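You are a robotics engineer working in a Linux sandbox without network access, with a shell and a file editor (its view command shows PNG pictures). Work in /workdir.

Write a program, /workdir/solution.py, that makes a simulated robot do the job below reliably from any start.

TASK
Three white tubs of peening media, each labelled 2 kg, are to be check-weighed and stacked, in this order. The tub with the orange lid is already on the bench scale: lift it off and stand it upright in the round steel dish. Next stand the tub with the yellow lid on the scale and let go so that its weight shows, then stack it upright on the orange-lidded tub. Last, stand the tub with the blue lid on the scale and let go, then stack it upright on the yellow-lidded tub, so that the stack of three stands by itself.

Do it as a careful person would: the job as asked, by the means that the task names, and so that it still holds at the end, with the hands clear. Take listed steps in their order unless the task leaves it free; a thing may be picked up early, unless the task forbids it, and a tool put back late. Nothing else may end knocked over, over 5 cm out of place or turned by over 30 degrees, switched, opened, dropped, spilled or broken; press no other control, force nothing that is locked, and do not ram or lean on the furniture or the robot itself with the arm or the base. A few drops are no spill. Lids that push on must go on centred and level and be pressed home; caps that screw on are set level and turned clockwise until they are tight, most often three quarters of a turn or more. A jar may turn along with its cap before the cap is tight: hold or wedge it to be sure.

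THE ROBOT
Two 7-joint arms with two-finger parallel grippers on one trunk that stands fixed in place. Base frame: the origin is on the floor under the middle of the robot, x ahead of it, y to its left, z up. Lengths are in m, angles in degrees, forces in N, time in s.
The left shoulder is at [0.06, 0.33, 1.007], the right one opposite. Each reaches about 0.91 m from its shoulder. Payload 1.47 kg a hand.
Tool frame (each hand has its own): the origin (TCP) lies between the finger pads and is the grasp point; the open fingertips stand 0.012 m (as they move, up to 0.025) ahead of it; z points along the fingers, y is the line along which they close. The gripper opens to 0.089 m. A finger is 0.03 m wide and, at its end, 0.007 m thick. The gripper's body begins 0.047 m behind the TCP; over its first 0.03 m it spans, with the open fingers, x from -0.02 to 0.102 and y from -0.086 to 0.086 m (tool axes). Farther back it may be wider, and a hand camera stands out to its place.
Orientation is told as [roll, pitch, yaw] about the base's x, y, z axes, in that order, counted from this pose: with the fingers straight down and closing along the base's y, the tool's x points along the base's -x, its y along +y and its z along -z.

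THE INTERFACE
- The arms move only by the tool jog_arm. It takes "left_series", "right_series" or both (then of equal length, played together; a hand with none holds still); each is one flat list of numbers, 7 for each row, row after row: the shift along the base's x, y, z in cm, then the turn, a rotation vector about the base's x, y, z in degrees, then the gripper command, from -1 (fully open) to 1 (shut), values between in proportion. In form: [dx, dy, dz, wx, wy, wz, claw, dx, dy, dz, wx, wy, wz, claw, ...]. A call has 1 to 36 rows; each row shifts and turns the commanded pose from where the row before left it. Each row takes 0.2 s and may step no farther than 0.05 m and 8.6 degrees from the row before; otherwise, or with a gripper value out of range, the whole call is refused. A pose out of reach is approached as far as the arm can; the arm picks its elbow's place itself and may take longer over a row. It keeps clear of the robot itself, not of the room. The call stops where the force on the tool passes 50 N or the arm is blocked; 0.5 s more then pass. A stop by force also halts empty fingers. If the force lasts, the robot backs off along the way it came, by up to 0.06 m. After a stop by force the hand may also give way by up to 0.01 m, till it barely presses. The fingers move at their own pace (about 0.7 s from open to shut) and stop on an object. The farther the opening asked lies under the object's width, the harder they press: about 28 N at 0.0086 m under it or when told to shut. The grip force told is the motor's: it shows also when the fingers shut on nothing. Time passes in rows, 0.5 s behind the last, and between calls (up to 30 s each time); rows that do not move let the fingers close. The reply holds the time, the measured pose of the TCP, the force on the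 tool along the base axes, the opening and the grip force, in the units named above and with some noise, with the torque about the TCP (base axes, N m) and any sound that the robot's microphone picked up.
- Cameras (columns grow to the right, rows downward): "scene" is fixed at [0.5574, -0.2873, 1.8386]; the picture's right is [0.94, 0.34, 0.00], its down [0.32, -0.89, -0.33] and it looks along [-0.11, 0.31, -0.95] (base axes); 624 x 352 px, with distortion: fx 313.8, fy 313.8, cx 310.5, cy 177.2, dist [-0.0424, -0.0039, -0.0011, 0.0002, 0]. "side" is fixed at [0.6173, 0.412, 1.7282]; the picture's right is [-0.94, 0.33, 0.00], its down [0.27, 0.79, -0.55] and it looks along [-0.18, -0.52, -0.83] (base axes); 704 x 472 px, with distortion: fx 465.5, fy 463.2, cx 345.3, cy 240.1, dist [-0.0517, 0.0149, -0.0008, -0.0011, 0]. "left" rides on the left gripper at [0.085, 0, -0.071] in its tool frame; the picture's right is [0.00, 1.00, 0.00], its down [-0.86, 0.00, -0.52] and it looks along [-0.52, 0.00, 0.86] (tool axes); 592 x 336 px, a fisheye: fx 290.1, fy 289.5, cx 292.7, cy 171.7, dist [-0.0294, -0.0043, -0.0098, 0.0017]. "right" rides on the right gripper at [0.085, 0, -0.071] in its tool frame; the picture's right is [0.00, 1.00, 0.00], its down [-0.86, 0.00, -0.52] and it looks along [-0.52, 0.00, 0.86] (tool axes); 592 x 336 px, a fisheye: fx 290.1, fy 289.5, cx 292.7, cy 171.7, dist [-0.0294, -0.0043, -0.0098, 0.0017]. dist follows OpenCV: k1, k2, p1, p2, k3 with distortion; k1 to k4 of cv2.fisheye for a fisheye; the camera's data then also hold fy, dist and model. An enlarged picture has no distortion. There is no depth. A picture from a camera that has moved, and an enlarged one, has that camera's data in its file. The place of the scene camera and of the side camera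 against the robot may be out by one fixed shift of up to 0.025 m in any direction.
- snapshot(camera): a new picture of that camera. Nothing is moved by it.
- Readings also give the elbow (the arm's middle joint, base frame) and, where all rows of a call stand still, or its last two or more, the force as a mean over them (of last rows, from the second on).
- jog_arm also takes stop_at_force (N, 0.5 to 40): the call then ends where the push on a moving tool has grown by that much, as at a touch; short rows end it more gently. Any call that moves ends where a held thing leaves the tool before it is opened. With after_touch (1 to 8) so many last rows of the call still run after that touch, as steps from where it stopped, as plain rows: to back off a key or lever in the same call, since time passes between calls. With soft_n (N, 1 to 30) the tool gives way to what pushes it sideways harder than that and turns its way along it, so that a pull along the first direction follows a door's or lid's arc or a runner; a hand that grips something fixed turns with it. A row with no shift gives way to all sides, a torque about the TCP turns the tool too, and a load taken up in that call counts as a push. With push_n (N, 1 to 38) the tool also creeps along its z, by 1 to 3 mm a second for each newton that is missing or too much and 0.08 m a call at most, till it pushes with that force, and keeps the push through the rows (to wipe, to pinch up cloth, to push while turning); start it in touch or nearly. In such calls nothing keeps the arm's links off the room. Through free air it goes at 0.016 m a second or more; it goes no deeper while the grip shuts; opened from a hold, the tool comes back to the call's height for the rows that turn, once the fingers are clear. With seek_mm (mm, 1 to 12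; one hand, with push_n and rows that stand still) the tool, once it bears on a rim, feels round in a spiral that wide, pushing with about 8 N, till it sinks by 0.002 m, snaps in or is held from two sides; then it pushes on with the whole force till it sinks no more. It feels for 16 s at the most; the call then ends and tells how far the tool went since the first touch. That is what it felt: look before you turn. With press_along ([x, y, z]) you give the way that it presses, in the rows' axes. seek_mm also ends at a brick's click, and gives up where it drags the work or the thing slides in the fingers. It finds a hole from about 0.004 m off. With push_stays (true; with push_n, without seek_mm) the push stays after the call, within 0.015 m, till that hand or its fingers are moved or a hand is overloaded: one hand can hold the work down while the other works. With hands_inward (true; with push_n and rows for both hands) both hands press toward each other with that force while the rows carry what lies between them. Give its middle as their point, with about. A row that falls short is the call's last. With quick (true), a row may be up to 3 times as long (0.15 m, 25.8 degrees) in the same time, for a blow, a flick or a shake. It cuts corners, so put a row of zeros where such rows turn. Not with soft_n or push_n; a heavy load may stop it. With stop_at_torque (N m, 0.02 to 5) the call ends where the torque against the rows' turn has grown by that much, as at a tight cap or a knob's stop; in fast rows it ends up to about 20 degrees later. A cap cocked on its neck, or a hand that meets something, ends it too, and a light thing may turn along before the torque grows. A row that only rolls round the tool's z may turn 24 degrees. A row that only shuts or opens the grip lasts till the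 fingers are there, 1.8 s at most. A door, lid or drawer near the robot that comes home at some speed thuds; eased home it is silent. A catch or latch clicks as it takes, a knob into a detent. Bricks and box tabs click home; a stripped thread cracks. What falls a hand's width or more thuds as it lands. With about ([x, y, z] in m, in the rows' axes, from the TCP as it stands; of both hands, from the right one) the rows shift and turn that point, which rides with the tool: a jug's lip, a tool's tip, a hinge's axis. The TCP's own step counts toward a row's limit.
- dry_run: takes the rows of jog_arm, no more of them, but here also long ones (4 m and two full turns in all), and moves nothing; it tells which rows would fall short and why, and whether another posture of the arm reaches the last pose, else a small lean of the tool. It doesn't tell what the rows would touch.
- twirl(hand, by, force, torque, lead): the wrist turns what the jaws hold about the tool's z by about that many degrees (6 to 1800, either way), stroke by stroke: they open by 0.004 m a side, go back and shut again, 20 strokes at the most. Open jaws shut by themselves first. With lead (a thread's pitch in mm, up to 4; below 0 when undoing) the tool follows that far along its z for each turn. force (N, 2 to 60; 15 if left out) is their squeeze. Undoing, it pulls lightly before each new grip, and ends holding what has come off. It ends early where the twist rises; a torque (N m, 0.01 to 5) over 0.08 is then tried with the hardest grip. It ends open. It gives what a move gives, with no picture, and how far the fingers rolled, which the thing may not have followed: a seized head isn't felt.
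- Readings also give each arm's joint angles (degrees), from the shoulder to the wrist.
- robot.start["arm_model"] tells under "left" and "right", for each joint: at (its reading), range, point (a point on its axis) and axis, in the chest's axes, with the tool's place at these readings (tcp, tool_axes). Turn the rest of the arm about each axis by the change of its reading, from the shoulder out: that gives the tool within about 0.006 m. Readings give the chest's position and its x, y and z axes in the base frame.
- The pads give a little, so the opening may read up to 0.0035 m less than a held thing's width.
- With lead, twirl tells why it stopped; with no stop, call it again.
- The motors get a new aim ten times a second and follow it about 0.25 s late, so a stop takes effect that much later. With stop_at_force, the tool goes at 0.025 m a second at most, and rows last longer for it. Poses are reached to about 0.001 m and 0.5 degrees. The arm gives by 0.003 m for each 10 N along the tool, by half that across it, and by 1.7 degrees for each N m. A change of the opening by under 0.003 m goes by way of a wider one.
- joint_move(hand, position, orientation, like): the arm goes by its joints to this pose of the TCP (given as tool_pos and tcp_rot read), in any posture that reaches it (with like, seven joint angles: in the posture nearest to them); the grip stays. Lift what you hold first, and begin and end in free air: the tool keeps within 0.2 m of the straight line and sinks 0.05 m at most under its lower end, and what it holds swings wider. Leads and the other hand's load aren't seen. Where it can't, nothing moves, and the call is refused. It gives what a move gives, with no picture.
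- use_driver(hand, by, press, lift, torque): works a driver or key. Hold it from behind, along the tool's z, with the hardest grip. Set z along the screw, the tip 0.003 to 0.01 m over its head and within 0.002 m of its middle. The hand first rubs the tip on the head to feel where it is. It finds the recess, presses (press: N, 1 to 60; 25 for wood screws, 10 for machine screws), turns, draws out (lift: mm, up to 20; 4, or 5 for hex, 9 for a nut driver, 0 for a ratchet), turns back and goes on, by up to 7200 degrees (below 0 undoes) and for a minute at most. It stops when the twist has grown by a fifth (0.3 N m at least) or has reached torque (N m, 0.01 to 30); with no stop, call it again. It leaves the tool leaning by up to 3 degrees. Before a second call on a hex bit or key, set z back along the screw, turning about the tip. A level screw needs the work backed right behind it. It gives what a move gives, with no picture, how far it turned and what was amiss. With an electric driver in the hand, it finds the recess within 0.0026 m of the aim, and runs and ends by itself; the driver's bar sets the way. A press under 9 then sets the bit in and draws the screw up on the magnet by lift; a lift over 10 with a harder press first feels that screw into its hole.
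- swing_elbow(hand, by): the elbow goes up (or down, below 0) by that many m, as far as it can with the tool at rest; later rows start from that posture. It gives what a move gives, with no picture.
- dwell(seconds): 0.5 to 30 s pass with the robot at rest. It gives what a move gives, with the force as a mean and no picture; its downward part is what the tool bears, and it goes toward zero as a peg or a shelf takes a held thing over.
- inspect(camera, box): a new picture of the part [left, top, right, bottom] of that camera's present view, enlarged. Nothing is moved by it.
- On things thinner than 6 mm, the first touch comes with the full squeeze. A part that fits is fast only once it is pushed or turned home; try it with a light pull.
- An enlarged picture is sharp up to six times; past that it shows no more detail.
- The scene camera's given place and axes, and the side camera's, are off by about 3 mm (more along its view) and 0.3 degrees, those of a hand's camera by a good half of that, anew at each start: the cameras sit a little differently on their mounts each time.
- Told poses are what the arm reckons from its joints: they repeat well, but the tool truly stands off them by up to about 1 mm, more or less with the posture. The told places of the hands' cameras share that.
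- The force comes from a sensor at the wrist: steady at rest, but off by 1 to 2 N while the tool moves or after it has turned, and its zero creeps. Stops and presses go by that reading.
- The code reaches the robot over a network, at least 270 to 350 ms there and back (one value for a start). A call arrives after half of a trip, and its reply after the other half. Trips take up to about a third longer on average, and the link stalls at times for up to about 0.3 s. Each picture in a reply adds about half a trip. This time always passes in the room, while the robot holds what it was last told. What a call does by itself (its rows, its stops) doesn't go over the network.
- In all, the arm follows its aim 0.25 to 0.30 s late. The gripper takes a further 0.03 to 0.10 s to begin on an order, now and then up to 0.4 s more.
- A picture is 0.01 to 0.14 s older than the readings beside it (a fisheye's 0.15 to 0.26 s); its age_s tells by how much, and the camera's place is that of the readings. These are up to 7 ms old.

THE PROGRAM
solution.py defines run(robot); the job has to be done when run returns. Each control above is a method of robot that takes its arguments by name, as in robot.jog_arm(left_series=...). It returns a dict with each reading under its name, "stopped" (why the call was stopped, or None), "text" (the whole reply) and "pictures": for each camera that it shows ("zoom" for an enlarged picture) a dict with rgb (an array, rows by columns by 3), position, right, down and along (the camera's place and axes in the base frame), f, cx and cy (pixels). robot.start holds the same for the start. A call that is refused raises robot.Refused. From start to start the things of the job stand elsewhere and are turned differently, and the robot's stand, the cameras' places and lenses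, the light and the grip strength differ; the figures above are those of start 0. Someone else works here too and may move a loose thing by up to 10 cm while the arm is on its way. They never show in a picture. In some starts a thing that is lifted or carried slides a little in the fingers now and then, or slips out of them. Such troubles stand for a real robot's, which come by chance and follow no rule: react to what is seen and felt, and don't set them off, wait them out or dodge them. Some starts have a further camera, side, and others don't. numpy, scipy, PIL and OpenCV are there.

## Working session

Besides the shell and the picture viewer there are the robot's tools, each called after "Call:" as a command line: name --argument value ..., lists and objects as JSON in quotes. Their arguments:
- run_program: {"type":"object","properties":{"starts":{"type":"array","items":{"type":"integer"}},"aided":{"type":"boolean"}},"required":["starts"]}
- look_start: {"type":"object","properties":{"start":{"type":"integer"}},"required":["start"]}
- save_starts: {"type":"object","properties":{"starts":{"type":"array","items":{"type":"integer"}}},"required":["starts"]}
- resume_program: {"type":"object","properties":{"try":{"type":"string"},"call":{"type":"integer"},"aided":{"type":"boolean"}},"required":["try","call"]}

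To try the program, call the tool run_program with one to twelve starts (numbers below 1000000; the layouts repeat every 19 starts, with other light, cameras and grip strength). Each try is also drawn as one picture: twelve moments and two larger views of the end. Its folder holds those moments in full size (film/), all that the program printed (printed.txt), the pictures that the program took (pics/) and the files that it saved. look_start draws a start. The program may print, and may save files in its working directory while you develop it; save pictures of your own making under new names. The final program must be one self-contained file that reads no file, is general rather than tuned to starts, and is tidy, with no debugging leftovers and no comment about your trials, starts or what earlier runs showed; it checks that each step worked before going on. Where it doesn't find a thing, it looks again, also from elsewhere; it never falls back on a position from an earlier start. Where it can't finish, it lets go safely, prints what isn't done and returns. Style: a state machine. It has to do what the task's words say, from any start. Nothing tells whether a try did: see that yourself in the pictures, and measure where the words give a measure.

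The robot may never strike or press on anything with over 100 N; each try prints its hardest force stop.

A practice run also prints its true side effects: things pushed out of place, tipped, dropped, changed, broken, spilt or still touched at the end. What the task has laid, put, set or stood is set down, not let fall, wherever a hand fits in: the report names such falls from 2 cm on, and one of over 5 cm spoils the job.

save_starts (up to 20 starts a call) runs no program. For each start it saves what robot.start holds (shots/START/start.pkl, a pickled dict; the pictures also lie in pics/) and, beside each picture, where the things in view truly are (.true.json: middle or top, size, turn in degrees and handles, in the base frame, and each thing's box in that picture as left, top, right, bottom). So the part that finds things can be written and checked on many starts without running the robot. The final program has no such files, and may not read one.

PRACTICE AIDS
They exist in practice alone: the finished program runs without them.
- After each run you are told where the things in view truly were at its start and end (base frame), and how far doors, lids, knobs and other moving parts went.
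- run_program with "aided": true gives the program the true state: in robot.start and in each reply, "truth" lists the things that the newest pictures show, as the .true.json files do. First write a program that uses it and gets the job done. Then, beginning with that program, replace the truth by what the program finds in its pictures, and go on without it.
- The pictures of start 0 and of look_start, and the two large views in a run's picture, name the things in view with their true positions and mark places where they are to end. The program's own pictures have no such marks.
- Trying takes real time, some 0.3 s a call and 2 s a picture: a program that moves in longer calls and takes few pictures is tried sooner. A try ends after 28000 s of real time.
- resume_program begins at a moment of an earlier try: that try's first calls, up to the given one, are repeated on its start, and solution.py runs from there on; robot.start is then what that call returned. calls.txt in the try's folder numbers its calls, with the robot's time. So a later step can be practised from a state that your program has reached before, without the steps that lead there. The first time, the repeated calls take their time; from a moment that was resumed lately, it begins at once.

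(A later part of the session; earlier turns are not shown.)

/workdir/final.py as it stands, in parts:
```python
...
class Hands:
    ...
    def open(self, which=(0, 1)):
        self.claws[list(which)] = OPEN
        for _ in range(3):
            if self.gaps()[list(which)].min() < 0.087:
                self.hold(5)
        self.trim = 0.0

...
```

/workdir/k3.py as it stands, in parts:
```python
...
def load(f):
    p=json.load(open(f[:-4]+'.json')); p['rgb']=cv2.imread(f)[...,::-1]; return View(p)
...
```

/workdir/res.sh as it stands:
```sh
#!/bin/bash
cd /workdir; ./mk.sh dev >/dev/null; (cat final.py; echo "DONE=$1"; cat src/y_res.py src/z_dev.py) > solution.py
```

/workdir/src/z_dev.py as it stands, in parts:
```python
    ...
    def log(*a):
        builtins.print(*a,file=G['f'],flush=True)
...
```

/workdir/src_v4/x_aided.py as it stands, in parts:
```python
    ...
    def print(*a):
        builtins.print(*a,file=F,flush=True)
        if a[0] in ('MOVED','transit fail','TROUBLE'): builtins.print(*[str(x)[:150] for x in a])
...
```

```bash
cd /workdir && cat src/b_see.py src/b_tilt.py src/b_shape.py; cat src/y_res.py src/z_dev.py
```

```text
# ---------------------------------------------------------------------------------------------
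# Seeing: the lids by their colour and outline, the dish and the scale by their edges
# ---------------------------------------------------------------------------------------------

LID_HUES = {"orange": (5, 27), "yellow": (34, 64), "blue": (206, 232)}
WORKSPACE = np.array([[0.28, -0.60, 0.80], [0.85, 0.60, 1.35]])


class View:
    """A picture of a hand's fisheye camera."""

    def __init__(self, picture):
        self.position = np.array(picture["position"], float)
        self.axes = np.array([picture["right"], picture["down"], picture["along"]], float)
        self.matrix = np.array([[picture["f"], 0, picture["cx"]], [0, picture["fy"], picture["cy"]], [0, 0, 1]])
        self.dist = np.array(picture["dist"], float)
        rgb = cv2.GaussianBlur(np.asarray(picture["rgb"], np.float32) / 255, (0, 0), 0.8)
        _, saturation, value = cv2.split(cv2.cvtColor(rgb, cv2.COLOR_RGB2HSV))
        greys = rgb[(saturation < 0.4) & (value > 0.2) & (value < 0.9)]
        self.rgb = rgb / np.median(greys / greys.mean(axis=1, keepdims=True), axis=0)
        self.hsv = cv2.cvtColor(self.rgb, cv2.COLOR_RGB2HSV)
        self.masks = {colour: self.mask(*hues) for colour, hues in LID_HUES.items()}

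    def pixels(self, points):
        local = (points - self.position) @ self.axes.T
        out = np.hypot(local[..., 0], local[..., 1]) + 1e-12
        angle = np.arctan2(out, local[..., 2])
        bent = angle * np.polyval([*self.dist[::-1], 1], angle ** 2)
        pixels = local[..., :2] * (bent / out)[..., None] * self.matrix.diagonal()[:2] + self.matrix[:2, 2]
        return np.where(angle[..., None] < 1.03, pixels, -100.0).astype(np.float32)

    def rays(self, pixels):
        flat = cv2.fisheye.undistortPoints(np.array(pixels, float)[None], self.matrix, self.dist)[0]
        rays = np.column_stack([flat, np.ones(len(flat))]) @ self.axes
        return rays / np.linalg.norm(rays, axis=1, keepdims=True)

    def sample(self, image, points):
        """An image's values at a grid of points in space; nan where they are out of view."""
        return cv2.remap(image.astype(np.float32), self.pixels(points), None, cv2.INTER_LINEAR,
                         borderValue=(np.nan,) * 3)

    def mask(self, low, high):
        hue, saturation, value = cv2.split(self.hsv)
        chroma = saturation * value * ((hue > low) & (hue < high) & (saturation > 0.33) & (value > 0.12))
        mask = chroma > 0.4 * cv2.dilate(chroma, np.ones((5, 5), np.uint8))
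        return cv2.morphologyEx(mask.astype(np.uint8), cv2.MORPH_OPEN, np.ones((3, 3), np.uint8))

    def patches(self, colour):
        """For each patch of a lid's colour: rays through it and round it, and which of them go through it.

        The top of a blue lid that stands on edge looks dark and nearly grey, and is taken in as well.
        """
        hue, saturation, value = cv2.split(self.hsv)
        dim = (colour == "blue") & (np.abs(hue - np.mean(LID_HUES[colour])) < 18) & (saturation > 0.16) & (value < 0.42)
        mask = self.masks[colour] | cv2.morphologyEx(dim.astype(np.uint8), cv2.MORPH_OPEN, np.ones((4, 4), np.uint8))
        _, labels, stats, _ = cv2.connectedComponentsWithStats(mask)
        for label in np.flatnonzero(stats[1:, 4] > 300) + 1:
            corner, size = stats[label, :2], stats[label, 2:4]
            (left, top), (right, bottom) = np.clip([corner - 12, corner + size + 12], 0, mask.shape[::-1])
            step = 1 + size.max() // 30
            rows, columns = np.mgrid[top:bottom:step, left:right:step].reshape(2, -1)
            yield self.position, self.rays(np.column_stack([columns, rows])), labels[rows, columns] == label

    def outlines(self, colour):
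        """The rays along the outline of each patch of a lid's colour."""
        mask = self.masks[colour]
        found = []
        for contour in cv2.findContours(mask, cv2.RETR_EXTERNAL, cv2.CHAIN_APPROX_NONE)[0]:
            points = contour[:, 0]
            points = points[np.all((points > 1) & (points < np.array(mask.shape[::-1]) - 2), axis=1)]
            if len(points) > 50 and cv2.contourArea(contour) > 300:
                rays = self.rays(points[::1 + len(points) // 150])
                found += [rays] if rays[:, 2].max() < -0.2 else []
        return found


def lid_misses(lid, eye, rays):
    """Where each ray passes nearest to the axis of a lid, counted from that axis."""
    slope = rays[:, :2] / -rays[:, 2:]
    start = eye[:2] + slope * (eye[2] - lid[2]) - lid[:2]
    depth = np.clip(-np.sum(start * slope, axis=1) / (np.sum(slope ** 2, axis=1) + 1e-9), 0, LID_BAND)
    return start + slope * depth[:, None]


def fit_lid(guess, eye, rays, free):
    """The lid that an outline follows best.  Only a free one may change its height."""
    def lid(values):
        return np.array([*values, guess[2]][:3])

    def residuals(values):
        return np.linalg.norm(lid_misses(lid(values), eye, rays), axis=1) - LID_RADIUS

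    values = guess[:3 if free else 2]
    for scale in (0.004, 0.001):
        values = least_squares(residuals, values, loss="cauchy", f_scale=scale, x_scale=0.01, max_nfev=30).x
    return lid(values)


def lid_support(lid, view, rays, colour):
    """The share of a lid's rim that an outline follows; 0 if the patch is not such a lid."""
    misses = lid_misses(lid, view.position, rays)
    off = np.linalg.norm(misses, axis=1) - LID_RADIUS
    slack = 0.001 + 0.004 * np.linalg.norm(lid - view.position)
    on_rim = misses[np.abs(off) < slack]
    share = len(np.unique(np.degrees(np.arctan2(on_rim[:, 1], on_rim[:, 0])) // 15)) / 24
    top = lid + np.array([[r * LID_RADIUS * unit(a) for a in range(0, 360, 15)] for r in (0.2, 0.45, 0.65, 0.85)])
    coloured = view.sample(view.masks[colour], top) > 0.5
    _, saturation, value = np.moveaxis(view.sample(view.hsv, top), -1, 0)
    bare = np.mean(~coloured & (value > 0.4) & (saturation < 0.22))
    glare = 0.05 + 0.7 * max(share - 0.7, 0)
    return share if coloured.mean() > 0.4 and bare < glare and np.mean(off > 3 * slack) < 0.2 else 0.0


def find_lid(views, colour, height=None, least=0.7):
    """The middle of the top of an upright tub's lid, or None.  least is the share of its rim that must show."""
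    free = height is None
    sightings = []
    for view in views:
        for rays in view.outlines(colour):
            aim = rays.mean(axis=0) / np.linalg.norm(rays.mean(axis=0))
            size = np.percentile(np.arccos(np.clip(rays @ aim, -1, 1)), 75)
            distance = LID_RADIUS / np.tan(size) if free else (height - view.position[2]) / aim[2]
            lid = fit_lid(view.position + distance * aim, view.position, rays, free)
            if np.all((lid > WORKSPACE[0]) & (lid < WORKSPACE[1])):
                support = lid_support(lid, view, rays, colour)
                if support > least:
                    sightings.append((support, lid))
    if not sightings:
        return None
    best = max(sightings, key=lambda sighting: sighting[0])[1]
    return np.mean([lid for _, lid in sightings if np.linalg.norm(lid - best) < 0.02], axis=0)


def ray_gaps(eye, rays, middle, axis, radius, length=0.0):
    """How far each ray passes outside a cylinder."""
    miss = np.cross(rays, np.cross(eye - middle, rays))
    cosine = rays @ axis
    sine = np.sqrt(1.000001 - cosine ** 2)
    along = np.abs(miss @ axis) / sine
    across = np.sqrt(np.abs(np.sum(miss ** 2, axis=1) - along ** 2))
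    x = np.cos(np.linspace(0, np.pi / 2, 10))[:, None]
    y = x[::-1]
    return np.max((along - sine * length / 2) * x + across * y - radius * np.hypot(cosine * x, y), axis=0)


def tub_pose(values):
    return values[:3], Rotation.from_rotvec([*values[3:], 0.0]).apply(UP)


def lid_shows(values, eye, rays, blur):
    """How far each ray sees a lid in this pose, from 0 to 1.  Seen from its foot, the tub hides a part of it."""
    (lid, axis), band = tub_pose(values), 0.9 * LID_BAND
    gap = ray_gaps(eye, rays, lid - band / 2 * axis, axis, LID_RADIUS, band)
    tub = np.minimum(ray_gaps(eye, rays, lid - band * axis, axis, LID_RADIUS),
                     ray_gaps(eye, rays, lid - SHOULDER_DEPTH * axis, axis, TUB_RADIUS))
    return expit(-gap / blur) * np.where(rays @ axis > 0, expit(tub / blur), 1.0)


def find_tipped(views, colour):
    """The middle of a lid's top and the axis of its tub, however that leans or lies.  Both views must show it."""
    def misfit(values, patches, blur):
        return np.concatenate([lid_shows(values, eye, rays, blur) - inside for eye, rays, inside in patches])

    best, least = (None, UP), 0.36
    for pair in product(*(view.patches(colour) for view in views)):
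        eyes, aims = np.array([(eye, rays[inside].mean(axis=0)) for eye, rays, inside in pair]).transpose(1, 0, 2)
        ends = eyes + aims * np.linalg.lstsq(aims.T * [1, -1], eyes[1] - eyes[0], rcond=None)[0][:, None]
        if np.linalg.norm(ends[0] - ends[1]) > 0.03 or np.any((ends < WORKSPACE[0]) | (ends > WORKSPACE[1])):
            continue
        for turn in [np.zeros(2)] + [1.5 * unit(a)[:2] for a in range(0, 360, 60)]:
            values = np.array([*ends.mean(axis=0) - 0.01 * np.linalg.norm(turn) * UP, *turn])
            for blur in (0.002, 0.0007):
                values = least_squares(misfit, values, args=(pair, blur), x_scale=[0.01] * 3 + [0.3] * 2, max_nfev=12).x
            error = max(np.abs(misfit(values, [patch], 0.0002)).sum() / patch[2].sum() for patch in pair)
            if error < least and tub_pose(values)[1][2] > -0.35:
                best, least = tub_pose(values), error
    return best


def circle(x, y, radius):
    """Points along an edge and the edge's normals there, as complex numbers."""
    normals = np.exp(1j * np.arange(0, 2 * np.pi, 0.001 / radius))
    return np.array([x + 1j * y + radius * normals, normals])


def rectangle(x, y, depth, width, corner):
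    sides = [(normal * (out + 1j * along) + x + 1j * y, normal)
             for normals, out, half in (((1, -1), depth / 2, width / 2), ((1j, -1j), width / 2, depth / 2))
             for normal in normals for along in np.arange(corner - half, half - corner, 0.001)]
    return np.array(sides).T


# Each shape's edges (with their depth under its top and their weight), the turns to try and the least score.
SHAPES = {
    "dish": ([(circle(0, 0, DISH_RADIUS), 0.0, 0.5),
              (circle(0, 0, 0.062), DISH_HEIGHT - DISH_FLOOR, 0.5)], [0], 0.52),
    "scale": ([(rectangle(0, 0, *SCALE_SIZE, 0.012), 0.0, 0.5),
               (rectangle(-0.086, 0, 0.025, 0.06, 0.001), 0.0, 0.3),
               (circle(*SCALE_BUTTON[:2], 0.009), 0.0, 0.2)], range(-39, 40, 3), 0.45),
}
CELL = 0.002


def edge_map(views, xs, ys, z):
    """The edges seen in a level plane: twice their direction as a complex number, 1 long where clear."""
    grid = np.stack(np.broadcast_arrays(xs[:, None], ys[None], z), axis=-1)
    fields = []
    for view in views:
        plan = cv2.GaussianBlur(view.sample(np.log(view.rgb + 0.05), grid), (5, 5), 0.9)
        slope_x, slope_y = np.gradient(plan, axis=(0, 1))
        strength = 1 / (np.sum(slope_x ** 2 + slope_y ** 2, axis=2) + 0.03 ** 2)
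        lids = cv2.dilate(view.sample(view.masks["orange"] | view.masks["yellow"], grid), np.ones((5, 5))) > 0
        fields.append(np.where(lids, np.nan, strength) * np.sum((slope_x + 1j * slope_y) ** 2, axis=2))
    return np.nansum(fields, axis=0) / np.maximum(np.sum(~np.isnan(fields), axis=0), 1)


def find_shape(views, name, height, near=None):
    """The middle of a shape's top, or None."""
    edges, turns, most = SHAPES[name]
    low, high = WORKSPACE if near is None else (near - 0.15, near + 0.15)
    reach = int(0.14 / CELL)
    xs, ys = (np.arange(low[i] - reach * CELL, high[i] + reach * CELL, CELL) for i in (0, 1))
    fields = {depth: edge_map(views, xs, ys, height - depth) for depth in {edge[1] for edge in edges}}
    best = None
    for turn in turns:
        kernels = {depth: np.zeros((2 * reach + 1,) * 2, complex) for depth in fields}
        for edge, depth, weight in edges:
            points, normals = edge * np.exp(1j * np.radians(turn))
            cells = np.rint(np.array([points.real, points.imag]) / CELL).astype(int) + reach
            np.add.at(kernels[depth], tuple(cells), normals ** 2 * weight / len(points))
        score = sum(cv2.filter2D(part(fields[depth]).astype(np.float32), -1, part(kernels[depth]).astype(np.float32))
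                    for depth in fields for part in (np.real, np.imag))[reach:-reach, reach:-reach]
        if score.max() > most:
            most = score.max()
            cells = np.argwhere(score > 0.93 * most)
            cells = cells[np.linalg.norm(cells - np.unravel_index(score.argmax(), score.shape), axis=1) < 4]
            best = np.array([*(low[:2] + CELL * cells.mean(axis=0)), height])
    return best


def _res():
    NAMES={'coarse steel shot tub':'orange','fine steel shot tub':'yellow','ceramic bead tub':'blue','steel parts dish':'dish','bench scale':'scale'}
    def begin(s):
        h=s.hands; P=h.poses(); z=np.array([p[1][:,2] for p in P])
        az=np.degrees(np.arctan2(-z[:,1],-z[:,0])); t=np.degrees(np.arccos(-z[:,2]))
        h.stance=min((Stance(np.zeros(3),az,t,sp) for sp in np.arange(0,.1,.005)),key=lambda st:np.ptp(h.offsets(st),axis=0).max())
        h.stance=h.stance.at(h.centre())
        for t in s.robot.start['truth']:
            if t['name'] in NAMES: s.scene.places[NAMES[t['name']]]=np.array([*t['centre'][:2],t['foot_top_z'][1]])
        sc=s.scene; sc.bench=.85; sc.homes=dict(sc.places); sc.missing=[m for m in sc.missing if m not in sc.places]; s.done=DONE
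        for t in s.robot.start['truth']:
            if t['name'] in NAMES and 'tub' in t['name'] and t.get('tilt',0)>40: return s.lose(NAMES[t['name']])
        return s.search if sc.missing else s.next_step
    Job.begin=begin
_res()


# ---- development logging ----
def _dev():
    import json, builtins, traceback
    NAMES={'coarse steel shot tub':'orange','fine steel shot tub':'yellow','ceramic bead tub':'blue','steel parts dish':'dish','bench scale':'scale'}
    G={}
    def log(*a):
        builtins.print(*a,file=G['f'],flush=True)
    def mm(v): return None if v is None else [int(round(x*1000)) for x in v]
    class Proxy:
        def __init__(s,r): s._r=r; s.start=r.start; s.Refused=r.Refused; s.n=0; s.truth(r.start)
        def truth(s,r):
            for t in r.get('truth',[]):
                k=NAMES.get(t['name'])
                if k:
                    p=np.array([*t['centre'][:2],t['foot_top_z'][1]]); old=G['W'].get(k); G['W'][k]=p; G['tilt'][k]=t.get('tilt')
                    j=G.get('job')
                    if old is not None and j and np.linalg.norm(old-p)>0.004 and not (k==j.tub and (j.hands.claws==SHUT).any()): log('   !! MOVED',k,mm(old),mm(p),'tilt',t.get('tilt'))
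        def __getattr__(s,name):
            f=getattr(s._r,name)
            def g(**kw):
                r=f(**kw); s.n+=1; j=G.get('job'); s.truth(r)
                if name=='snapshot':
                    G['looks'].append(dict(tag=G['state']+' '+str(j.tub if G['state'] not in('check_goal',) else j.support),cam=kw['camera'],W={k:list(v) for k,v in G['W'].items()},centre=list(j.hands.stance.centre),n=s.n))
                else:
                    h=j.hands; fo=(np.array([r.get(f"{x}_mean force", r[f"{x}_contact_force"]) for x in HANDS])-h.zero).round(1).tolist()
                    tcp=np.mean([r[f'{x}_tool_pos'] for x in HANDS],axis=0)
                    extra=[l for l in r['text'].split('\n') if l and not l.startswith(('left_','right_','left joints','right joints','clock','chest','stopped','truth','stops so far'))]
                    held=f"true {mm(G['W'][j.tub])} tilt {G['tilt'][j.tub]}" if (h.claws==SHUT).any() and 'truth' in r else ''
                    G['J'].append([s.n,G['state'],r['left_joint angles'],r['right_joint angles'],r['left_tool_pos'],r['right_tool_pos'],r['left_elbow'],r['right_elbow'],dict(F=[r.get(f'{x}_mean force', r[f'{x}_contact_force']) for x in HANDS],T=[r[f'{x}_wrist_torque'] for x in HANDS],shut=bool((h.claws==SHUT).all()),true=list(G['W'].get(j.tub,[])),tilt=G['tilt'].get(j.tub),line=list(h.stance.line()),centre=list(h.centre()),raw=[t for t in r.get('truth',[]) if NAMES.get(t['name'])==j.tub])])
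                    log(f"    #{s.n} t={r['clock']} tcp{mm(tcp)} F{fo} gap {r['left_finger_gap']} {r['right_finger_gap']} trim {h.trim*1000:.1f} {held} {(r['stopped'] or '')[:75]} {str(extra)[:150] if extra else ''}")
                return r
            return g
    def wrap(name):
        f=getattr(Job,name)
        def g(s,*a,**k):
            G['state']=name; G['seq'].append(name)
            log(name,s.tub,s.support,'done',s.done,*((s.way[0].azimuth,s.way[0].tilt,len(s.way)) if name=='grip' else ()))
            before=dict(s.scene.places); r=f(s,*a,**k)
            for key,p in s.scene.places.items():
                if key not in before or np.abs(before[key]-p).max()>1e-6: log('   sees',key,mm(p),'err',mm(p-G['W'][key]) if key in G['W'] else '')
            return r
        setattr(Job,name,g)
    for n in 'begin search next_step check_goal approach grip lift carry go_on turn_back lower release verify finish let_go_safely make_room put_back stand_up'.split():
        if hasattr(Job,n): wrap(n)
    def run(robot):
        G.update(f=open('log.txt','w'),W={},tilt={},looks=[],J=[],state='',seq=[])
        p=Proxy(robot); G['job']=j=Job(p)
        try: j.run()
        except Exception: log(traceback.format_exc()); builtins.print(traceback.format_exc()[-600:])
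        json.dump(G['looks'],open('log.json','w')); json.dump(G['J'],open('joints.json','w'))
        builtins.print('tries',[j.tries[k] for k in range(6)],dict(j.misses),{k:G['seq'].count(k) for k in('search','turn_back','stand_up','make_room') if k in G['seq']},'t',j.hands.reading['clock'])
    return run
run=_dev()
```

```bash
cd /workdir && ./res.sh 2 && ls runs | tail -20 && cat sm.py fin.py
```

```text
035_start61
036_start64
037_start0
037_start2
038_start2
039_start55
040_start61
041_start64
042_start44
042_start46
042_start47
042_start55
042_start57
042_start58
042_start61
042_start64
043_start55
044_start55
045_start61
046_start64
import sys,re,glob
# one line per carry: min gaps, max load, stops
for d in sys.argv[1:]:
  for f in sorted(glob.glob(d+'/log.txt')):
    print(f); out=[]; cur=None
    for l in open(f):
        w=l.split()
        if l.startswith('grip'): cur=dict(n=w[1][0]+'>'+w[2][0],g=[],m=0,s=[],t=0,lat=0); out.append(cur)
        m=re.search(r'#(\d+) .*F(\[\[.*?\]\]) gap (\S+) (\S+)',l)
        if m and cur:
            F=eval(m.group(2)); g=(float(m.group(3)),float(m.group(4)))
            if max(g)<0.087:
                cur['g'].append(g); cur['m']=max(cur['m'],-F[0][2],-F[1][2]); cur['lat']=max(cur['lat'],(F[0][0]**2+F[0][1]**2)**.5)
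                t=re.search(r'tilt (\d+)',l); cur['t']=max(cur['t'],int(t.group(1)) if t else 0)
            if 'stopped' in l: cur['s'].append('#'+m.group(1)+('LOST' if 'left the tool' in l else 'F' if 'force' in l else l[l.index('stopped'):][:60]))
        if '!!' in l or l.startswith(('turn_back','let_go','make_room')) or (l.startswith('search') and out): (cur['s'] if cur else out).append(l.strip()[:70] if '!!' in l else w[0])
    for c in out:
        if isinstance(c,str): print('  ',c); continue
        g=c['g'] or [(0,0)]
        print(f"  {c['n']} gap {g[0][0]*1e3:.0f}/{g[0][1]*1e3:.0f}>{g[-1][0]*1e3:.0f}/{g[-1][1]*1e3:.0f} load {c['m']:.1f} lat {c['lat']:.0f} tilt {c['t']}",*c['s'])
import sys,glob,re,json,numpy as np
# one line per run: outcome, stack offsets, wrist and shoulder extremes, trouble counts
for d in sorted(x for a in sys.argv[1:] for x in glob.glob(a)):
    t=open(d+'/log.txt').read(); J=json.load(open(d+'/joints.json')); W=json.load(open(d+'/log.json'))[-1]['W']; W={k:np.array(v) for k,v in W.items()}
    q=np.array([[j[2],j[3]] for j in J]); off=[np.hypot(*(W[a]-W[b])[:2])*1e3 for a,b in(('orange','dish'),('yellow','orange'),('blue','yellow'))]
    print(d[5:],open(d+'/printed.txt').read()[:4],'off',*np.round(off).astype(int),'j6min',*q[:,:,5].min(0).round().astype(int),'j1max',*np.abs(q[:,:,0]).max(0).round().astype(int),'j7',int(np.abs(q[:,:,6]).max()),'jm',open(d+'/calls.txt').read().count('joint_move')//2,'lost',t.count('left the tool'),'short',t.count('out of reach'),'F',t.count('the force on the tool'),'room',t.count('make_room'),'back',t.count('turn_back'),'moved',t.count('!!'))
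```

Call:
resume_program --try "032_start61" --call 141 --aided true

```text
start 61: the program ran to its end; ended at 595 s after 120 calls; force stops 0; side effects: none; picture: runs/047_start61/film.png
truly, at the start (base frame, m): coarse steel shot tub middle [0.63, -0.07, 0.928], turned -90.0 degrees; steel parts dish middle [0.65, 0.11, 0.871], turned -90.0 degrees; fine steel shot tub middle [0.65, 0.25, 0.91], turned -90.0 degrees; bench scale middle [0.63, -0.07, 0.859], turned -90.0 degrees; ceramic bead tub middle [0.64, -0.23, 0.91], turned -90.0 degrees
truly, at the end (base frame, m): coarse steel shot tub middle [0.647, 0.104, 0.924], turned -85.0 degrees; steel parts dish middle [0.65, 0.11, 0.871], turned -90.0 degrees; fine steel shot tub middle [0.648, 0.105, 1.044], turned -15.0 degrees; bench scale middle [0.63, -0.07, 0.859], turned -90.0 degrees; ceramic bead tub middle [0.648, 0.102, 1.164], turned -113.0 degrees; bench scale tare button middle [0.544, -0.125, 0.869], slid to -0.0 (shut 0.0, open 0.002)
truly, parts that move: bench scale tare button slides from 0 (shut) to 2 (open) mm: -0 at the start, -0 to -0 on the way, -0 at the end; start button slides from 0 (shut) to 4 (open) mm: -0 at the start, -0 to -0 on the way, -0 at the end; stop button slides from 0 (shut) to 4 (open) mm: -0 at the start, -0 to -0 on the way, -0 at the end
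Done: the tubs are weighed and stand stacked in the dish.
tries [0, 0, 2, 1, 1, 1] {} {'search': 2, 'stand_up': 1} t 593.5
```

```bash
cd /workdir && ls runs | tail -3 && python3 sm.py 'runs/047*' && python3 fin.py 'runs/047*'
```

```text
045_start61
046_start64
047_start61
runs/047_start61/log.txt
  y>o gap 80/80>80/80 load 25.2 lat 4 tilt 1
  b>s gap 79/81>79/78 load 14.3 lat 7 tilt 1
  b>y gap 77/77>76/75 load 22.1 lat 7 tilt 4 !! MOVED blue [648, 107, 1227] [648, 102, 1224] tilt 0
047_start61 Done off 7 1 3 j6min 8 59 j1max 145 58 j7 128 jm 1 lost 0 short 0 F 0 room 0 back 0 moved 1
```

View /workdir/runs/047_start61/film.png

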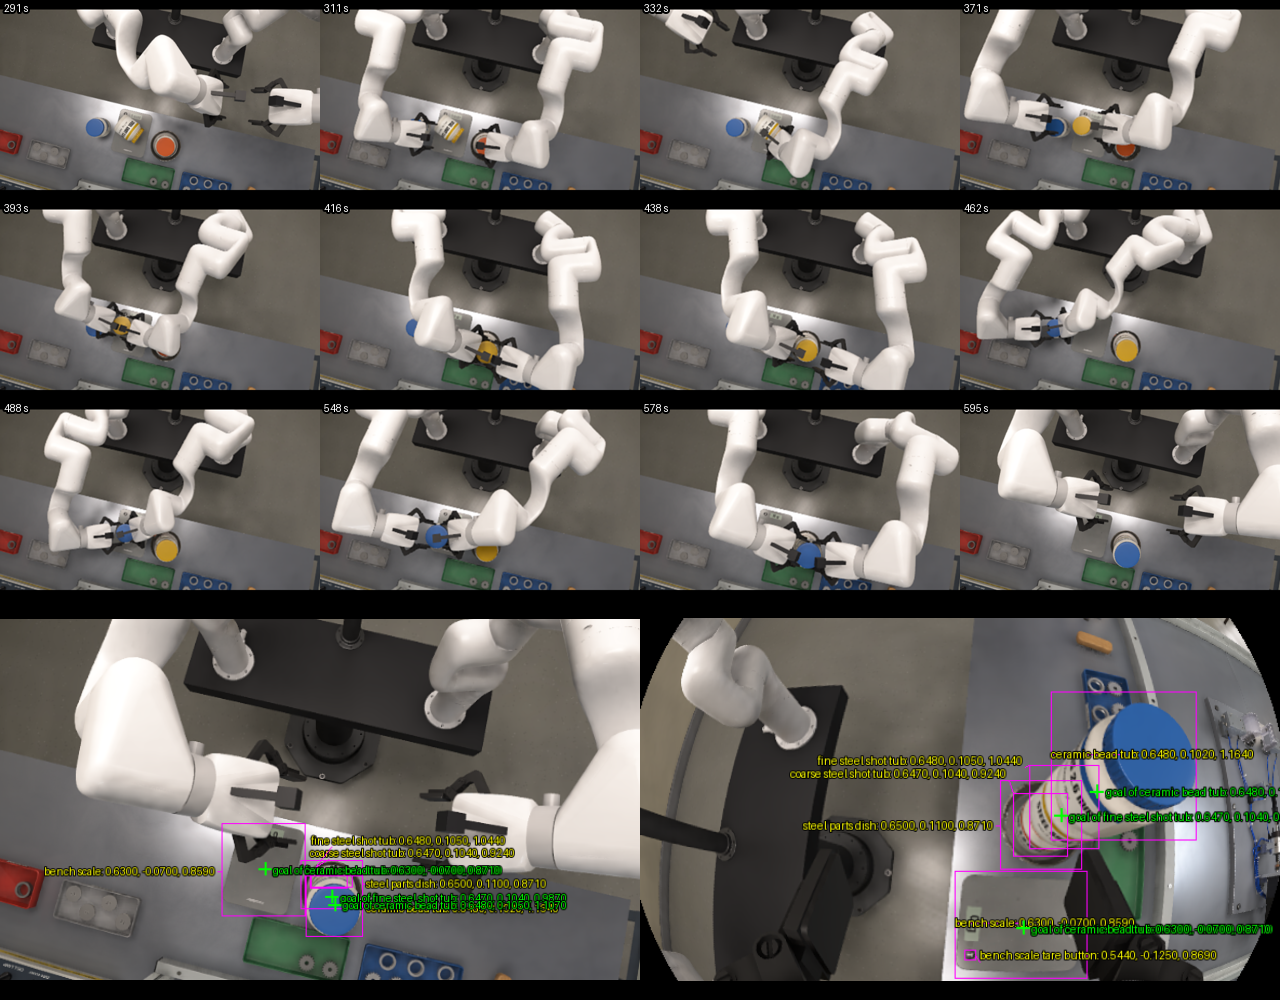

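```bash
cd /workdir && cat lg.py; grep -n "^grip\|^release" runs/047_start61/log.txt; python3 - <<'E'
import re
L=open('runs/047_start61/log.txt').read().split('\n')
on=False
for l in L:
    if l.startswith('grip'): on=True
    if on: print(l[:170])
    if l.startswith('release'): on=False
E
```

```text
import sys,re
# lg.py file [from_call to_call]
L=open(sys.argv[1]).read().split('\n'); a,b=(int(x) for x in sys.argv[2:4]) if len(sys.argv)>2 else (0,9999)
n=0
for l in L:
    m=re.match(r'\s+#(\d+)',l)
    if m: n=int(m.group(1))
    if a<=n<=b:
        l=re.sub(r'stopped in row (\d+) \((\w)\w+ hand\): ',r'STOP\1\2 ',l).replace('the force on the tool changed by as much as wa','force').replace(', ',',').replace(' trim 0.0','').replace('gap 0.0889 0.0889','')
        print(re.sub(' +',' ',l)[:190])
34:grip yellow orange done 2 [  85. -100.] [50. 40.] 8
56:release yellow orange done 2
69:grip blue scale done 3 [115. -75.] [35. 55.] 5
87:release blue scale done 3
106:grip blue yellow done 4 [130. -70.] [45. 55.] 9
130:release blue yellow done 4
grip yellow orange done 2 [  85. -100.] [50. 40.] 8
    #25 t=387.2 tcp[601, -107, 1028] F[[0.9, 0.2, -1.3], [-0.1, 0.3, 0.2]] gap 0.0889 0.0889 trim 0.0   
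    #26 t=392.6 tcp[603, -108, 974] F[[0.9, 0.5, -1.0], [-0.0, 0.1, 0.3]] gap 0.0889 0.0889 trim 0.0   
    #29 t=396.0 tcp[603, -107, 974] F[[0.3, 1.1, 2.3], [-0.3, -0.1, 1.8]] gap 0.08 0.0803 trim 0.0 true [604, -109, 988] tilt 0  
lift yellow orange done 2
    #30 t=398.7 tcp[602, -108, 976] F[[0.9, 2.4, -9.3], [-1.0, -2.6, -11.5]] gap 0.08 0.0803 trim 0.0 true [603, -109, 990] tilt 0  
carry yellow orange done 2
    #31 t=402.5 tcp[603, -108, 1119] F[[1.0, -1.0, 4.6], [-1.2, 0.8, -25.2]] gap 0.08 0.08 trim 0.0 true [604, -109, 1127] tilt 1  
    #32 t=404.2 tcp[603, -108, 1118] F[[0.3, -2.3, 1.2], [-0.5, 2.3, -22.0]] gap 0.08 0.08 trim 4.0 true [604, -108, 1125] tilt 1  
    #33 t=405.9 tcp[603, -109, 1119] F[[1.1, -2.0, -5.2], [-1.1, 2.0, -15.6]] gap 0.08 0.08 trim 8.0 true [604, -109, 1126] tilt 0  
    #34 t=407.7 tcp[604, -109, 1120] F[[0.3, -1.6, -8.2], [-0.4, 1.4, -12.7]] gap 0.08 0.08 trim 9.0 true [604, -109, 1127] tilt 0  
carry yellow orange done 2
    #35 t=410.6 tcp[619, -37, 1121] F[[0.8, -2.3, -11.1], [-0.7, 2.3, -9.4]] gap 0.08 0.08 trim 9.0 true [620, -37, 1129] tilt 1  
carry yellow orange done 2
    #38 t=415.7 tcp[650, 105, 1122] F[[-0.7, -3.6, -12.2], [0.6, 3.1, -8.6]] gap 0.08 0.08 trim 9.0 true [651, 105, 1129] tilt 1  
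lower yellow orange done 2
    #41 t=419.0 tcp[647, 106, 1121] F[[0.2, -3.4, -12.6], [0.0, 3.1, -8.5]] gap 0.08 0.08 trim 9.0 true [648, 106, 1129] tilt 1  
    #42 t=421.9 tcp[647, 106, 1099] F[[-0.4, -2.8, -11.3], [0.1, 2.9, -8.7]] gap 0.08 0.08 trim 9.0 true [648, 106, 1106] tilt 1  
    #43 t=424.0 tcp[647, 106, 1098] F[[-0.6, -3.8, -10.6], [0.1, 3.7, -7.9]] gap 0.08 0.08 trim 9.0 true [648, 106, 1105] tilt 1  
    #44 t=426.2 tcp[647, 106, 1097] F[[-2.6, -2.8, -7.7], [1.7, 4.2, -5.9]] gap 0.08 0.08 trim 9.0 true [648, 106, 1105] tilt 1  
    #45 t=428.3 tcp[647, 106, 1097] F[[-1.4, -2.7, -5.1], [-0.0, 3.9, -3.5]] gap 0.08 0.08 trim 9.0 true [648, 106, 1104] tilt 0  
    #46 t=430.4 tcp[647, 106, 1097] F[[-0.7, -3.2, -2.3], [0.4, 4.2, -1.7]] gap 0.08 0.08 trim 9.0 true [648, 106, 1104] tilt 0  
release yellow orange done 2
grip blue scale done 3 [115. -75.] [35. 55.] 5
    #57 t=453.6 tcp[639, -229, 1009] F[[-0.4, -0.2, 0.1], [0.0, -0.2, -0.2]] gap 0.0889 0.0889 trim 0.0   
    #58 t=458.7 tcp[641, -228, 955] F[[-0.4, -0.3, -0.3], [0.0, -0.1, 0.1]] gap 0.0889 0.0889 trim 0.0   
    #61 t=462.1 tcp[640, -230, 956] F[[-1.9, 0.8, 0.3], [-1.8, -3.6, 3.3]] gap 0.0788 0.0807 trim 0.0 true [642, -229, 970] tilt 0  
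lift blue scale done 3
    #62 t=464.9 tcp[641, -229, 957] F[[-1.7, 3.5, -10.2], [1.8, -2.8, -9.1]] gap 0.0788 0.0784 trim 0.0 true [642, -228, 971] tilt 0  
carry blue scale done 3
    #63 t=467.4 tcp[641, -228, 999] F[[-0.8, 3.2, -12.6], [1.2, -2.9, -8.0]] gap 0.0788 0.0784 trim 0.0 true [642, -227, 1012] tilt 0  
carry blue scale done 3
    #66 t=473.1 tcp[630, -83, 1003] F[[0.1, 3.4, -14.3], [0.6, -3.0, -6.6]] gap 0.0788 0.0784 trim 0.0 true [630, -80, 1017] tilt 1  
    #67 t=474.8 tcp[629, -83, 1003] F[[-1.1, 3.3, -12.2], [1.5, -2.9, -8.9]] gap 0.0788 0.0784 trim -1.9 true [630, -81, 1017] tilt 1  
lower blue scale done 3
    #70 t=478.4 tcp[628, -86, 1003] F[[-1.0, 3.0, -12.3], [1.1, -3.0, -8.6]] gap 0.0788 0.0784 trim -1.9 true [629, -84, 1017] tilt 1  
    #71 t=481.5 tcp[628, -86, 977] F[[-1.6, 3.7, -11.7], [1.7, -3.0, -8.7]] gap 0.0788 0.0784 trim -1.9 true [629, -84, 991] tilt 1  
    #72 t=483.7 tcp[628, -86, 975] F[[-1.6, 4.1, -10.4], [1.6, -3.2, -6.8]] gap 0.0788 0.0784 trim -1.9 true [629, -84, 989] tilt 1  
    #73 t=485.8 tcp[628, -86, 975] F[[-2.6, 4.8, -8.0], [2.2, -2.7, -4.1]] gap 0.0788 0.0784 trim -1.9 true [629, -84, 989] tilt 1  
    #74 t=488.0 tcp[628, -86, 975] F[[-2.2, 3.9, -6.9], [1.0, -3.8, -1.3]] gap 0.0788 0.0784 trim -1.9 true [630, -84, 988] tilt 0  
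    #75 t=490.1 tcp[628, -86, 975] F[[-3.8, 5.3, -4.1], [1.6, -3.1, 0.1]] gap 0.0788 0.0784 trim -1.9 true [630, -84, 988] tilt 0  
release blue scale done 3
grip blue yellow done 4 [130. -70.] [45. 55.] 9
    #90 t=531.3 tcp[625, -85, 1026] F[[0.2, 0.2, 0.0], [0.1, 0.3, 0.3]] gap 0.0889 0.0889 trim 0.0   
    #91 t=536.3 tcp[628, -84, 971] F[[0.1, -0.1, 0.2], [-0.1, 0.1, -0.4]] gap 0.0889 0.0889 trim 0.0   
    #94 t=539.9 tcp[628, -85, 972] F[[-1.0, 1.9, 1.5], [-0.8, -3.4, 3.8]] gap 0.0772 0.0768 trim 0.0 true [633, -82, 988] tilt 0  
lift blue yellow done 4
    #95 t=542.6 tcp[627, -84, 974] F[[0.0, 3.1, -11.4], [-0.3, -2.9, -9.0]] gap 0.0768 0.0768 trim 0.0 true [632, -81, 989] tilt 1  
carry blue yellow done 4
    #96 t=547.9 tcp[628, -82, 1164] F[[-0.4, 5.1, -22.1], [0.3, -4.9, 1.4]] gap 0.076 0.0753 trim 0.0 true [633, -78, 1177] tilt 4  
    #97 t=549.7 tcp[628, -82, 1166] F[[0.2, 5.3, -17.6], [-0.2, -5.3, -2.9]] gap 0.076 0.0753 trim -4.0 true [633, -78, 1177] tilt 3  
    #98 t=551.5 tcp[628, -82, 1166] F[[0.5, 4.9, -13.6], [-0.7, -4.8, -6.9]] gap 0.076 0.0753 trim -7.7 true [633, -79, 1177] tilt 3  
    #99 t=553.2 tcp[629, -82, 1166] F[[0.8, 5.8, -12.5], [-0.9, -5.5, -8.0]] gap 0.076 0.0753 trim -9.0 true [633, -79, 1177] tilt 3  
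carry blue yellow done 4
    #100 t=557.1 tcp[636, -18, 1233] F[[2.6, 5.7, -12.0], [-2.8, -5.6, -8.2]] gap 0.076 0.0749 trim -9.0 true [641, -16, 1244] tilt 3  
carry blue yellow done 4
    #103 t=562.2 tcp[648, 109, 1233] F[[2.8, 5.9, -13.2], [-3.0, -5.8, -7.1]] gap 0.076 0.0749 trim -9.0 true [654, 111, 1244] tilt 3  
    #104 t=563.9 tcp[648, 109, 1233] F[[2.4, 5.4, -13.0], [-2.5, -5.7, -7.2]] gap 0.076 0.0749 trim -9.0 true [654, 111, 1244] tilt 3  
    #105 t=565.7 tcp[648, 109, 1233] F[[2.4, 5.3, -12.9], [-2.5, -5.8, -7.2]] gap 0.076 0.0749 trim -9.0 true [654, 111, 1244] tilt 3  
lower blue yellow done 4
    #108 t=569.3 tcp[644, 106, 1233] F[[3.9, 6.1, -13.1], [-3.6, -5.7, -7.1]] gap 0.076 0.0749 trim -9.0 true [649, 108, 1244] tilt 3  
    #109 t=572.0 tcp[643, 106, 1218] F[[3.0, 5.8, -11.6], [-3.2, -5.2, -5.8]] gap 0.076 0.0749 trim -9.0 true [648, 108, 1228] tilt 3  
    #110 t=574.1 tcp[643, 106, 1218] F[[2.4, 6.6, -9.4], [-2.2, -4.9, -2.7]] gap 0.076 0.0749 trim -9.0 true [648, 108, 1228] tilt 2  
    #111 t=576.3 tcp[643, 106, 1217] F[[2.1, 6.7, -7.1], [-2.3, -4.4, -1.3]] gap 0.076 0.0749 trim -9.0 true [648, 107, 1227] tilt 2  
    #112 t=578.4 tcp[642, 106, 1217] F[[2.1, 7.0, -6.0], [-2.3, -4.0, -0.0]] gap 0.076 0.0749 trim -9.0 true [648, 107, 1227] tilt 2  
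    #113 t=580.7 tcp[642, 106, 1217] F[[1.6, 7.0, -4.9], [-1.8, -3.5, 1.7]] gap 0.076 0.0749 trim -9.0 true [648, 107, 1227] tilt 2  
release blue yellow done 4
```

```bash
cd /workdir && cat rel.py; python3 rel.py runs/047_start61 29 47; python3 rel.py runs/047_start61 94 113; sed -n 1,5p runs/047_start61/calls.txt | cut -c1-400
```

```text
import sys,json,re,numpy as np
d=sys.argv[1]; a,b=int(sys.argv[2]),int(sys.argv[3])
J=json.load(open(d+'/joints.json'))
T={int(m.group(1)):(float(m.group(3)),eval(m.group(2))) for m in re.finditer(r'#(\d+) .*F(\[\[.*?\]\]) .*trim (\S+)',open(d+'/log.txt').read())}
ref=None
for j in J:
    if not a<=j[0]<=b: continue
    l,r=np.array(j[4]),np.array(j[5]); e=j[8]
    if not e['shut']: ref=(l[2]-r[2], l[2], r[2], np.hypot(*(l-r)[:2])); lid=None; continue
    lid=lid or e['true'][2]
    print(j[0],j[1][:5],'y%4d'%(l[1]*500+r[1]*500),'zL %.1f zR %.1f lid %.1f'%((l[2]-ref[1])*1e3,(r[2]-ref[2])*1e3,(e['true'][2]-lid)*1e3),'rel %.1f'%((l[2]-r[2]-ref[0])*1e3),'sep %.1f'%((np.hypot(*(l-r)[:2])-ref[3])*1e3),'trim',T[j[0]][0],'load',-T[j[0]][1][0][2],-T[j[0]][1][1][2],'tilt',e['tilt'])
1 4.2 s jog_arm
2 6.8 s jog_arm
3 7.2 s snapshot
4 7.7 s snapshot
5 13.7 s jog_armTraceback (most recent call last):
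  File "/workdir/rel.py", line 10, in <module>
    lid=lid or e['true'][2]
        ^^^
NameError: name 'lid' is not defined. Did you mean: 'id'?
Traceback (most recent call last):
  File "/workdir/rel.py", line 10, in <module>
    lid=lid or e['true'][2]
        ^^^
NameError: name 'lid' is not defined. Did you mean: 'id'?
```

```bash
cd /workdir && python3 rel.py runs/047_start61 26 47; python3 rel.py runs/047_start61 91 113; python3 - <<'E'
import json
J=json.load(open('runs/047_start61/joints.json'))
for j in J:
    if j[0] in (26,29,30,31,32,33,34,35,38,91,94,95,96,97,100,103): print(j[0],j[2],j[3],j[6],j[7])
E
```

```text
29 grip y-107 zL 1.5 zR 0.5 lid 0.0 rel 1.0 sep 1.9 trim 0.0 load -2.3 -1.8 tilt 0
30 lift y-107 zL 3.3 zR 2.6 lid 2.0 rel 0.7 sep 1.4 trim 0.0 load 9.3 11.5 tilt 0
31 carry y-107 zL 152.6 zR 138.6 lid 139.0 rel 14.0 sep -0.5 trim 0.0 load -4.6 25.2 tilt 1
32 carry y-107 zL 151.5 zR 137.4 lid 137.0 rel 14.1 sep -0.4 trim 4.0 load -1.2 22.0 tilt 1
33 carry y-108 zL 152.9 zR 138.5 lid 138.0 rel 14.4 sep -0.7 trim 8.0 load 5.2 15.6 tilt 0
34 carry y-108 zL 154.0 zR 139.3 lid 139.0 rel 14.7 sep -0.4 trim 9.0 load 8.2 12.7 tilt 0
35 carry y -36 zL 155.1 zR 140.4 lid 141.0 rel 14.7 sep -0.4 trim 9.0 load 11.1 9.4 tilt 1
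38 carry y 104 zL 155.5 zR 140.7 lid 141.0 rel 14.8 sep -0.7 trim 9.0 load 12.2 8.6 tilt 1
41 lower y 105 zL 155.1 zR 140.3 lid 141.0 rel 14.8 sep -0.5 trim 9.0 load 12.6 8.5 tilt 1
42 lower y 105 zL 132.6 zR 117.9 lid 118.0 rel 14.7 sep -0.6 trim 9.0 load 11.3 8.7 tilt 1
43 lower y 106 zL 131.4 zR 116.7 lid 117.0 rel 14.7 sep -0.6 trim 9.0 load 10.6 7.9 tilt 1
44 lower y 105 zL 131.3 zR 116.6 lid 117.0 rel 14.7 sep -0.6 trim 9.0 load 7.7 5.9 tilt 1
45 lower y 105 zL 131.1 zR 116.5 lid 116.0 rel 14.6 sep -0.6 trim 9.0 load 5.1 3.5 tilt 0
46 lower y 106 zL 130.9 zR 116.4 lid 116.0 rel 14.5 sep -0.5 trim 9.0 load 2.3 1.7 tilt 0
94 grip y -85 zL 0.7 zR 2.7 lid 0.0 rel -2.0 sep 3.6 trim 0.0 load -1.5 -3.8 tilt 0
95 lift y -84 zL 2.1 zR 3.5 lid 1.0 rel -1.4 sep 3.9 trim 0.0 load 11.4 9.0 tilt 1
96 carry y -82 zL 186.7 zR 200.6 lid 189.0 rel -13.9 sep 7.0 trim 0.0 load 22.1 -1.4 tilt 4
97 carry y -82 zL 187.6 zR 202.0 lid 189.0 rel -14.4 sep 6.9 trim -4.0 load 17.6 2.9 tilt 3
98 carry y -82 zL 187.8 zR 202.7 lid 189.0 rel -14.9 sep 6.9 trim -7.7 load 13.6 6.9 tilt 3
99 carry y -81 zL 188.1 zR 203.1 lid 189.0 rel -15.0 sep 6.9 trim -9.0 load 12.5 8.0 tilt 3
100 carry y -18 zL 254.6 zR 269.5 lid 256.0 rel -14.9 sep 7.0 trim -9.0 load 12.0 8.2 tilt 3
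103 carry y 109 zL 254.6 zR 270.2 lid 256.0 rel -15.6 sep 6.9 trim -9.0 load 13.2 7.1 tilt 3
104 carry y 109 zL 254.6 zR 270.2 lid 256.0 rel -15.6 sep 6.9 trim -9.0 load 13.0 7.2 tilt 3
105 carry y 109 zL 254.6 zR 270.2 lid 256.0 rel -15.6 sep 6.9 trim -9.0 load 12.9 7.2 tilt 3
108 lower y 105 zL 254.6 zR 270.0 lid 256.0 rel -15.4 sep 7.1 trim -9.0 load 13.1 7.1 tilt 3
109 lower y 105 zL 239.3 zR 255.2 lid 240.0 rel -15.9 sep 7.1 trim -9.0 load 11.6 5.8 tilt 3
110 lower y 105 zL 239.1 zR 255.0 lid 240.0 rel -15.9 sep 7.1 trim -9.0 load 9.4 2.7 tilt 2
111 lower y 105 zL 238.8 zR 254.6 lid 239.0 rel -15.8 sep 7.0 trim -9.0 load 7.1 1.3 tilt 2
112 lower y 105 zL 238.5 zR 254.4 lid 239.0 rel -15.9 sep 7.0 trim -9.0 load 6.0 0.0 tilt 2
113 lower y 105 zL 238.3 zR 254.2 lid 239.0 rel -15.9 sep 6.9 trim -9.0 load 4.9 -1.7 tilt 2
26 [52.4, 37.2, -39.3, 84.5, 77.8, 72.4, -105.5] [31.4, 13.2, -25.5, 108.9, 53.5, 58.8, -102.1] [0.2139, 0.184, 1.2158] [0.168, -0.2901, 1.281]
29 [52.2, 37.2, -39.3, 84.4, 77.8, 72.6, -105.3] [31.4, 13.2, -25.5, 108.8, 53.4, 58.9, -101.9] [0.2149, 0.1849, 1.2159] [0.168, -0.291, 1.2822]
30 [52.3, 37.0, -39.4, 84.0, 76.9, 72.7, -104.3] [31.5, 13.0, -25.5, 108.5, 52.2, 59.4, -100.7] [0.2141, 0.185, 1.2171] [0.167, -0.2909, 1.282]
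31 [49.2, 32.8, -41.5, 68.1, 71.5, 82.7, -89.1] [29.9, 8.2, -25.5, 93.7, 43.8, 72.9, -86.0] [0.2121, 0.2072, 1.2318] [0.1479, -0.3048, 1.2901]
32 [49.1, 33.0, -41.4, 67.9, 71.3, 82.8, -88.9] [29.8, 8.2, -25.5, 94.0, 44.1, 72.7, -86.2] [0.212, 0.207, 1.2309] [0.1481, -0.3061, 1.2898]
33 [49.2, 33.0, -41.5, 67.4, 70.9, 82.7, -88.5] [29.6, 8.1, -25.5, 94.1, 44.6, 72.7, -86.7] [0.212, 0.207, 1.2309] [0.1481, -0.3061, 1.2898]
34 [49.0, 33.2, -41.4, 67.0, 70.9, 82.9, -88.4] [29.6, 8.0, -25.5, 94.1, 44.7, 72.7, -86.7] [0.2131, 0.2069, 1.231] [0.1471, -0.3058, 1.291]
35 [43.5, 30.9, -42.5, 69.7, 70.0, 88.3, -93.4] [38.2, 14.5, -28.8, 87.3, 47.8, 70.3, -81.7] [0.218, 0.2291, 1.2389] [0.1679, -0.2772, 1.2789]
38 [26.8, 34.3, -43.8, 63.7, 71.4, 102.3, -101.3] [39.8, 32.6, -22.6, 62.7, 49.2, 68.6, -68.1] [0.2521, 0.2739, 1.2278] [0.2248, -0.2181, 1.228]
91 [14.2, 20.1, 23.6, 111.3, 30.4, 7.7, -45.4] [22.2, 46.5, -34.5, 67.7, 71.9, 103.7, -122.6] [0.196, 0.2741, 1.266] [0.295, -0.2661, 1.1779]
94 [14.9, 19.9, 22.7, 111.2, 29.8, 8.1, -44.4] [21.9, 46.5, -34.6, 67.1, 71.6, 104.0, -122.3] [0.1952, 0.273, 1.2661] [0.2959, -0.2669, 1.177]
95 [15.6, 19.4, 21.6, 110.9, 28.7, 9.8, -43.0] [21.9, 46.3, -34.5, 67.1, 71.3, 104.1, -121.7] [0.193, 0.273, 1.2669] [0.295, -0.2669, 1.178]
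96 [8.7, 17.6, 21.9, 80.6, 27.0, 52.2, -52.6] [29.5, 24.6, -40.2, 72.7, 70.1, 96.1, -96.5] [0.19, 0.29, 1.2719] [0.2149, -0.2822, 1.2569]
97 [8.5, 17.4, 22.0, 81.0, 27.7, 51.8, -53.0] [29.3, 24.8, -40.1, 72.1, 70.0, 96.3, -96.3] [0.19, 0.291, 1.2721] [0.215, -0.282, 1.256]
100 [1.9, 19.8, 21.6, 66.0, 29.4, 69.8, -57.7] [33.4, 26.5, -40.5, 60.5, 71.5, 92.1, -81.3] [0.2049, 0.306, 1.2658] [0.218, -0.267, 1.2508]
103 [-11.0, 22.2, 19.9, 60.5, 34.8, 84.8, -71.6] [41.4, 35.2, -39.6, 49.0, 71.9, 79.7, -67.6] [0.2171, 0.3418, 1.2599] [0.234, -0.2211, 1.2231]
```

```bash
cd /workdir && ./res.sh 0 && sed -n 48,58p runs/032_start57/calls.txt
```

```text
48 89.9 s snapshot
49 96.1 s jog_arm
50 96.5 s snapshot
51 97.0 s snapshot
52 100.7 s jog_arm
53 105.9 s jog_arm
```

Call:
resume_program --try "032_start57" --call 53 --aided true

```text
start 57: the program ran to its end; ended at 137 s after 8 calls; force stops 0; side effects: shot stock tipped; dish was pushed out of place; picture: runs/048_start57/film.png
truly, at the start (base frame, m): coarse steel shot tub middle [0.63, -0.12, 0.928], turned -90.0 degrees; steel parts dish middle [0.65, 0.06, 0.871], turned -90.0 degrees; fine steel shot tub middle [0.65, 0.2, 0.91], turned -90.0 degrees; bench scale middle [0.63, -0.12, 0.859], turned -90.0 degrees; ceramic bead tub middle [0.64, -0.28, 0.91], turned -90.0 degrees
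truly, at the end (base frame, m): coarse steel shot tub middle [0.644, -0.054, 0.915], turned -25.0 degrees; steel parts dish middle [0.657, 0.088, 0.881], turned -100.0 degrees; fine steel shot tub middle [0.65, 0.2, 0.91], turned -90.0 degrees; bench scale middle [0.63, -0.12, 0.859], turned -90.0 degrees; ceramic bead tub middle [0.64, -0.28, 0.91], turned -90.0 degrees; bench scale tare button middle [0.544, -0.175, 0.869], slid to -0.0 (shut 0.0, open 0.002)
truly, parts that move: bench scale tare button slides from 0 (shut) to 2 (open) mm: -0 at the start, -0 to -0 on the way, -0 at the end
Stopped: no hand can get at the orange-lidded tub. Not done: stand the orange-lidded tub on the dish; stand the yellow-lidded tub on the scale; stand the yellow-lidded tub on the orange-lidded tub; stand the blue-lidded tub on the scale; stand the blue-lidded tub on the yellow-lidded tub.
tries [1, 0, 0, 0, 0, 0] {} {'search': 1, 'stand_up': 1} t 136.6
```

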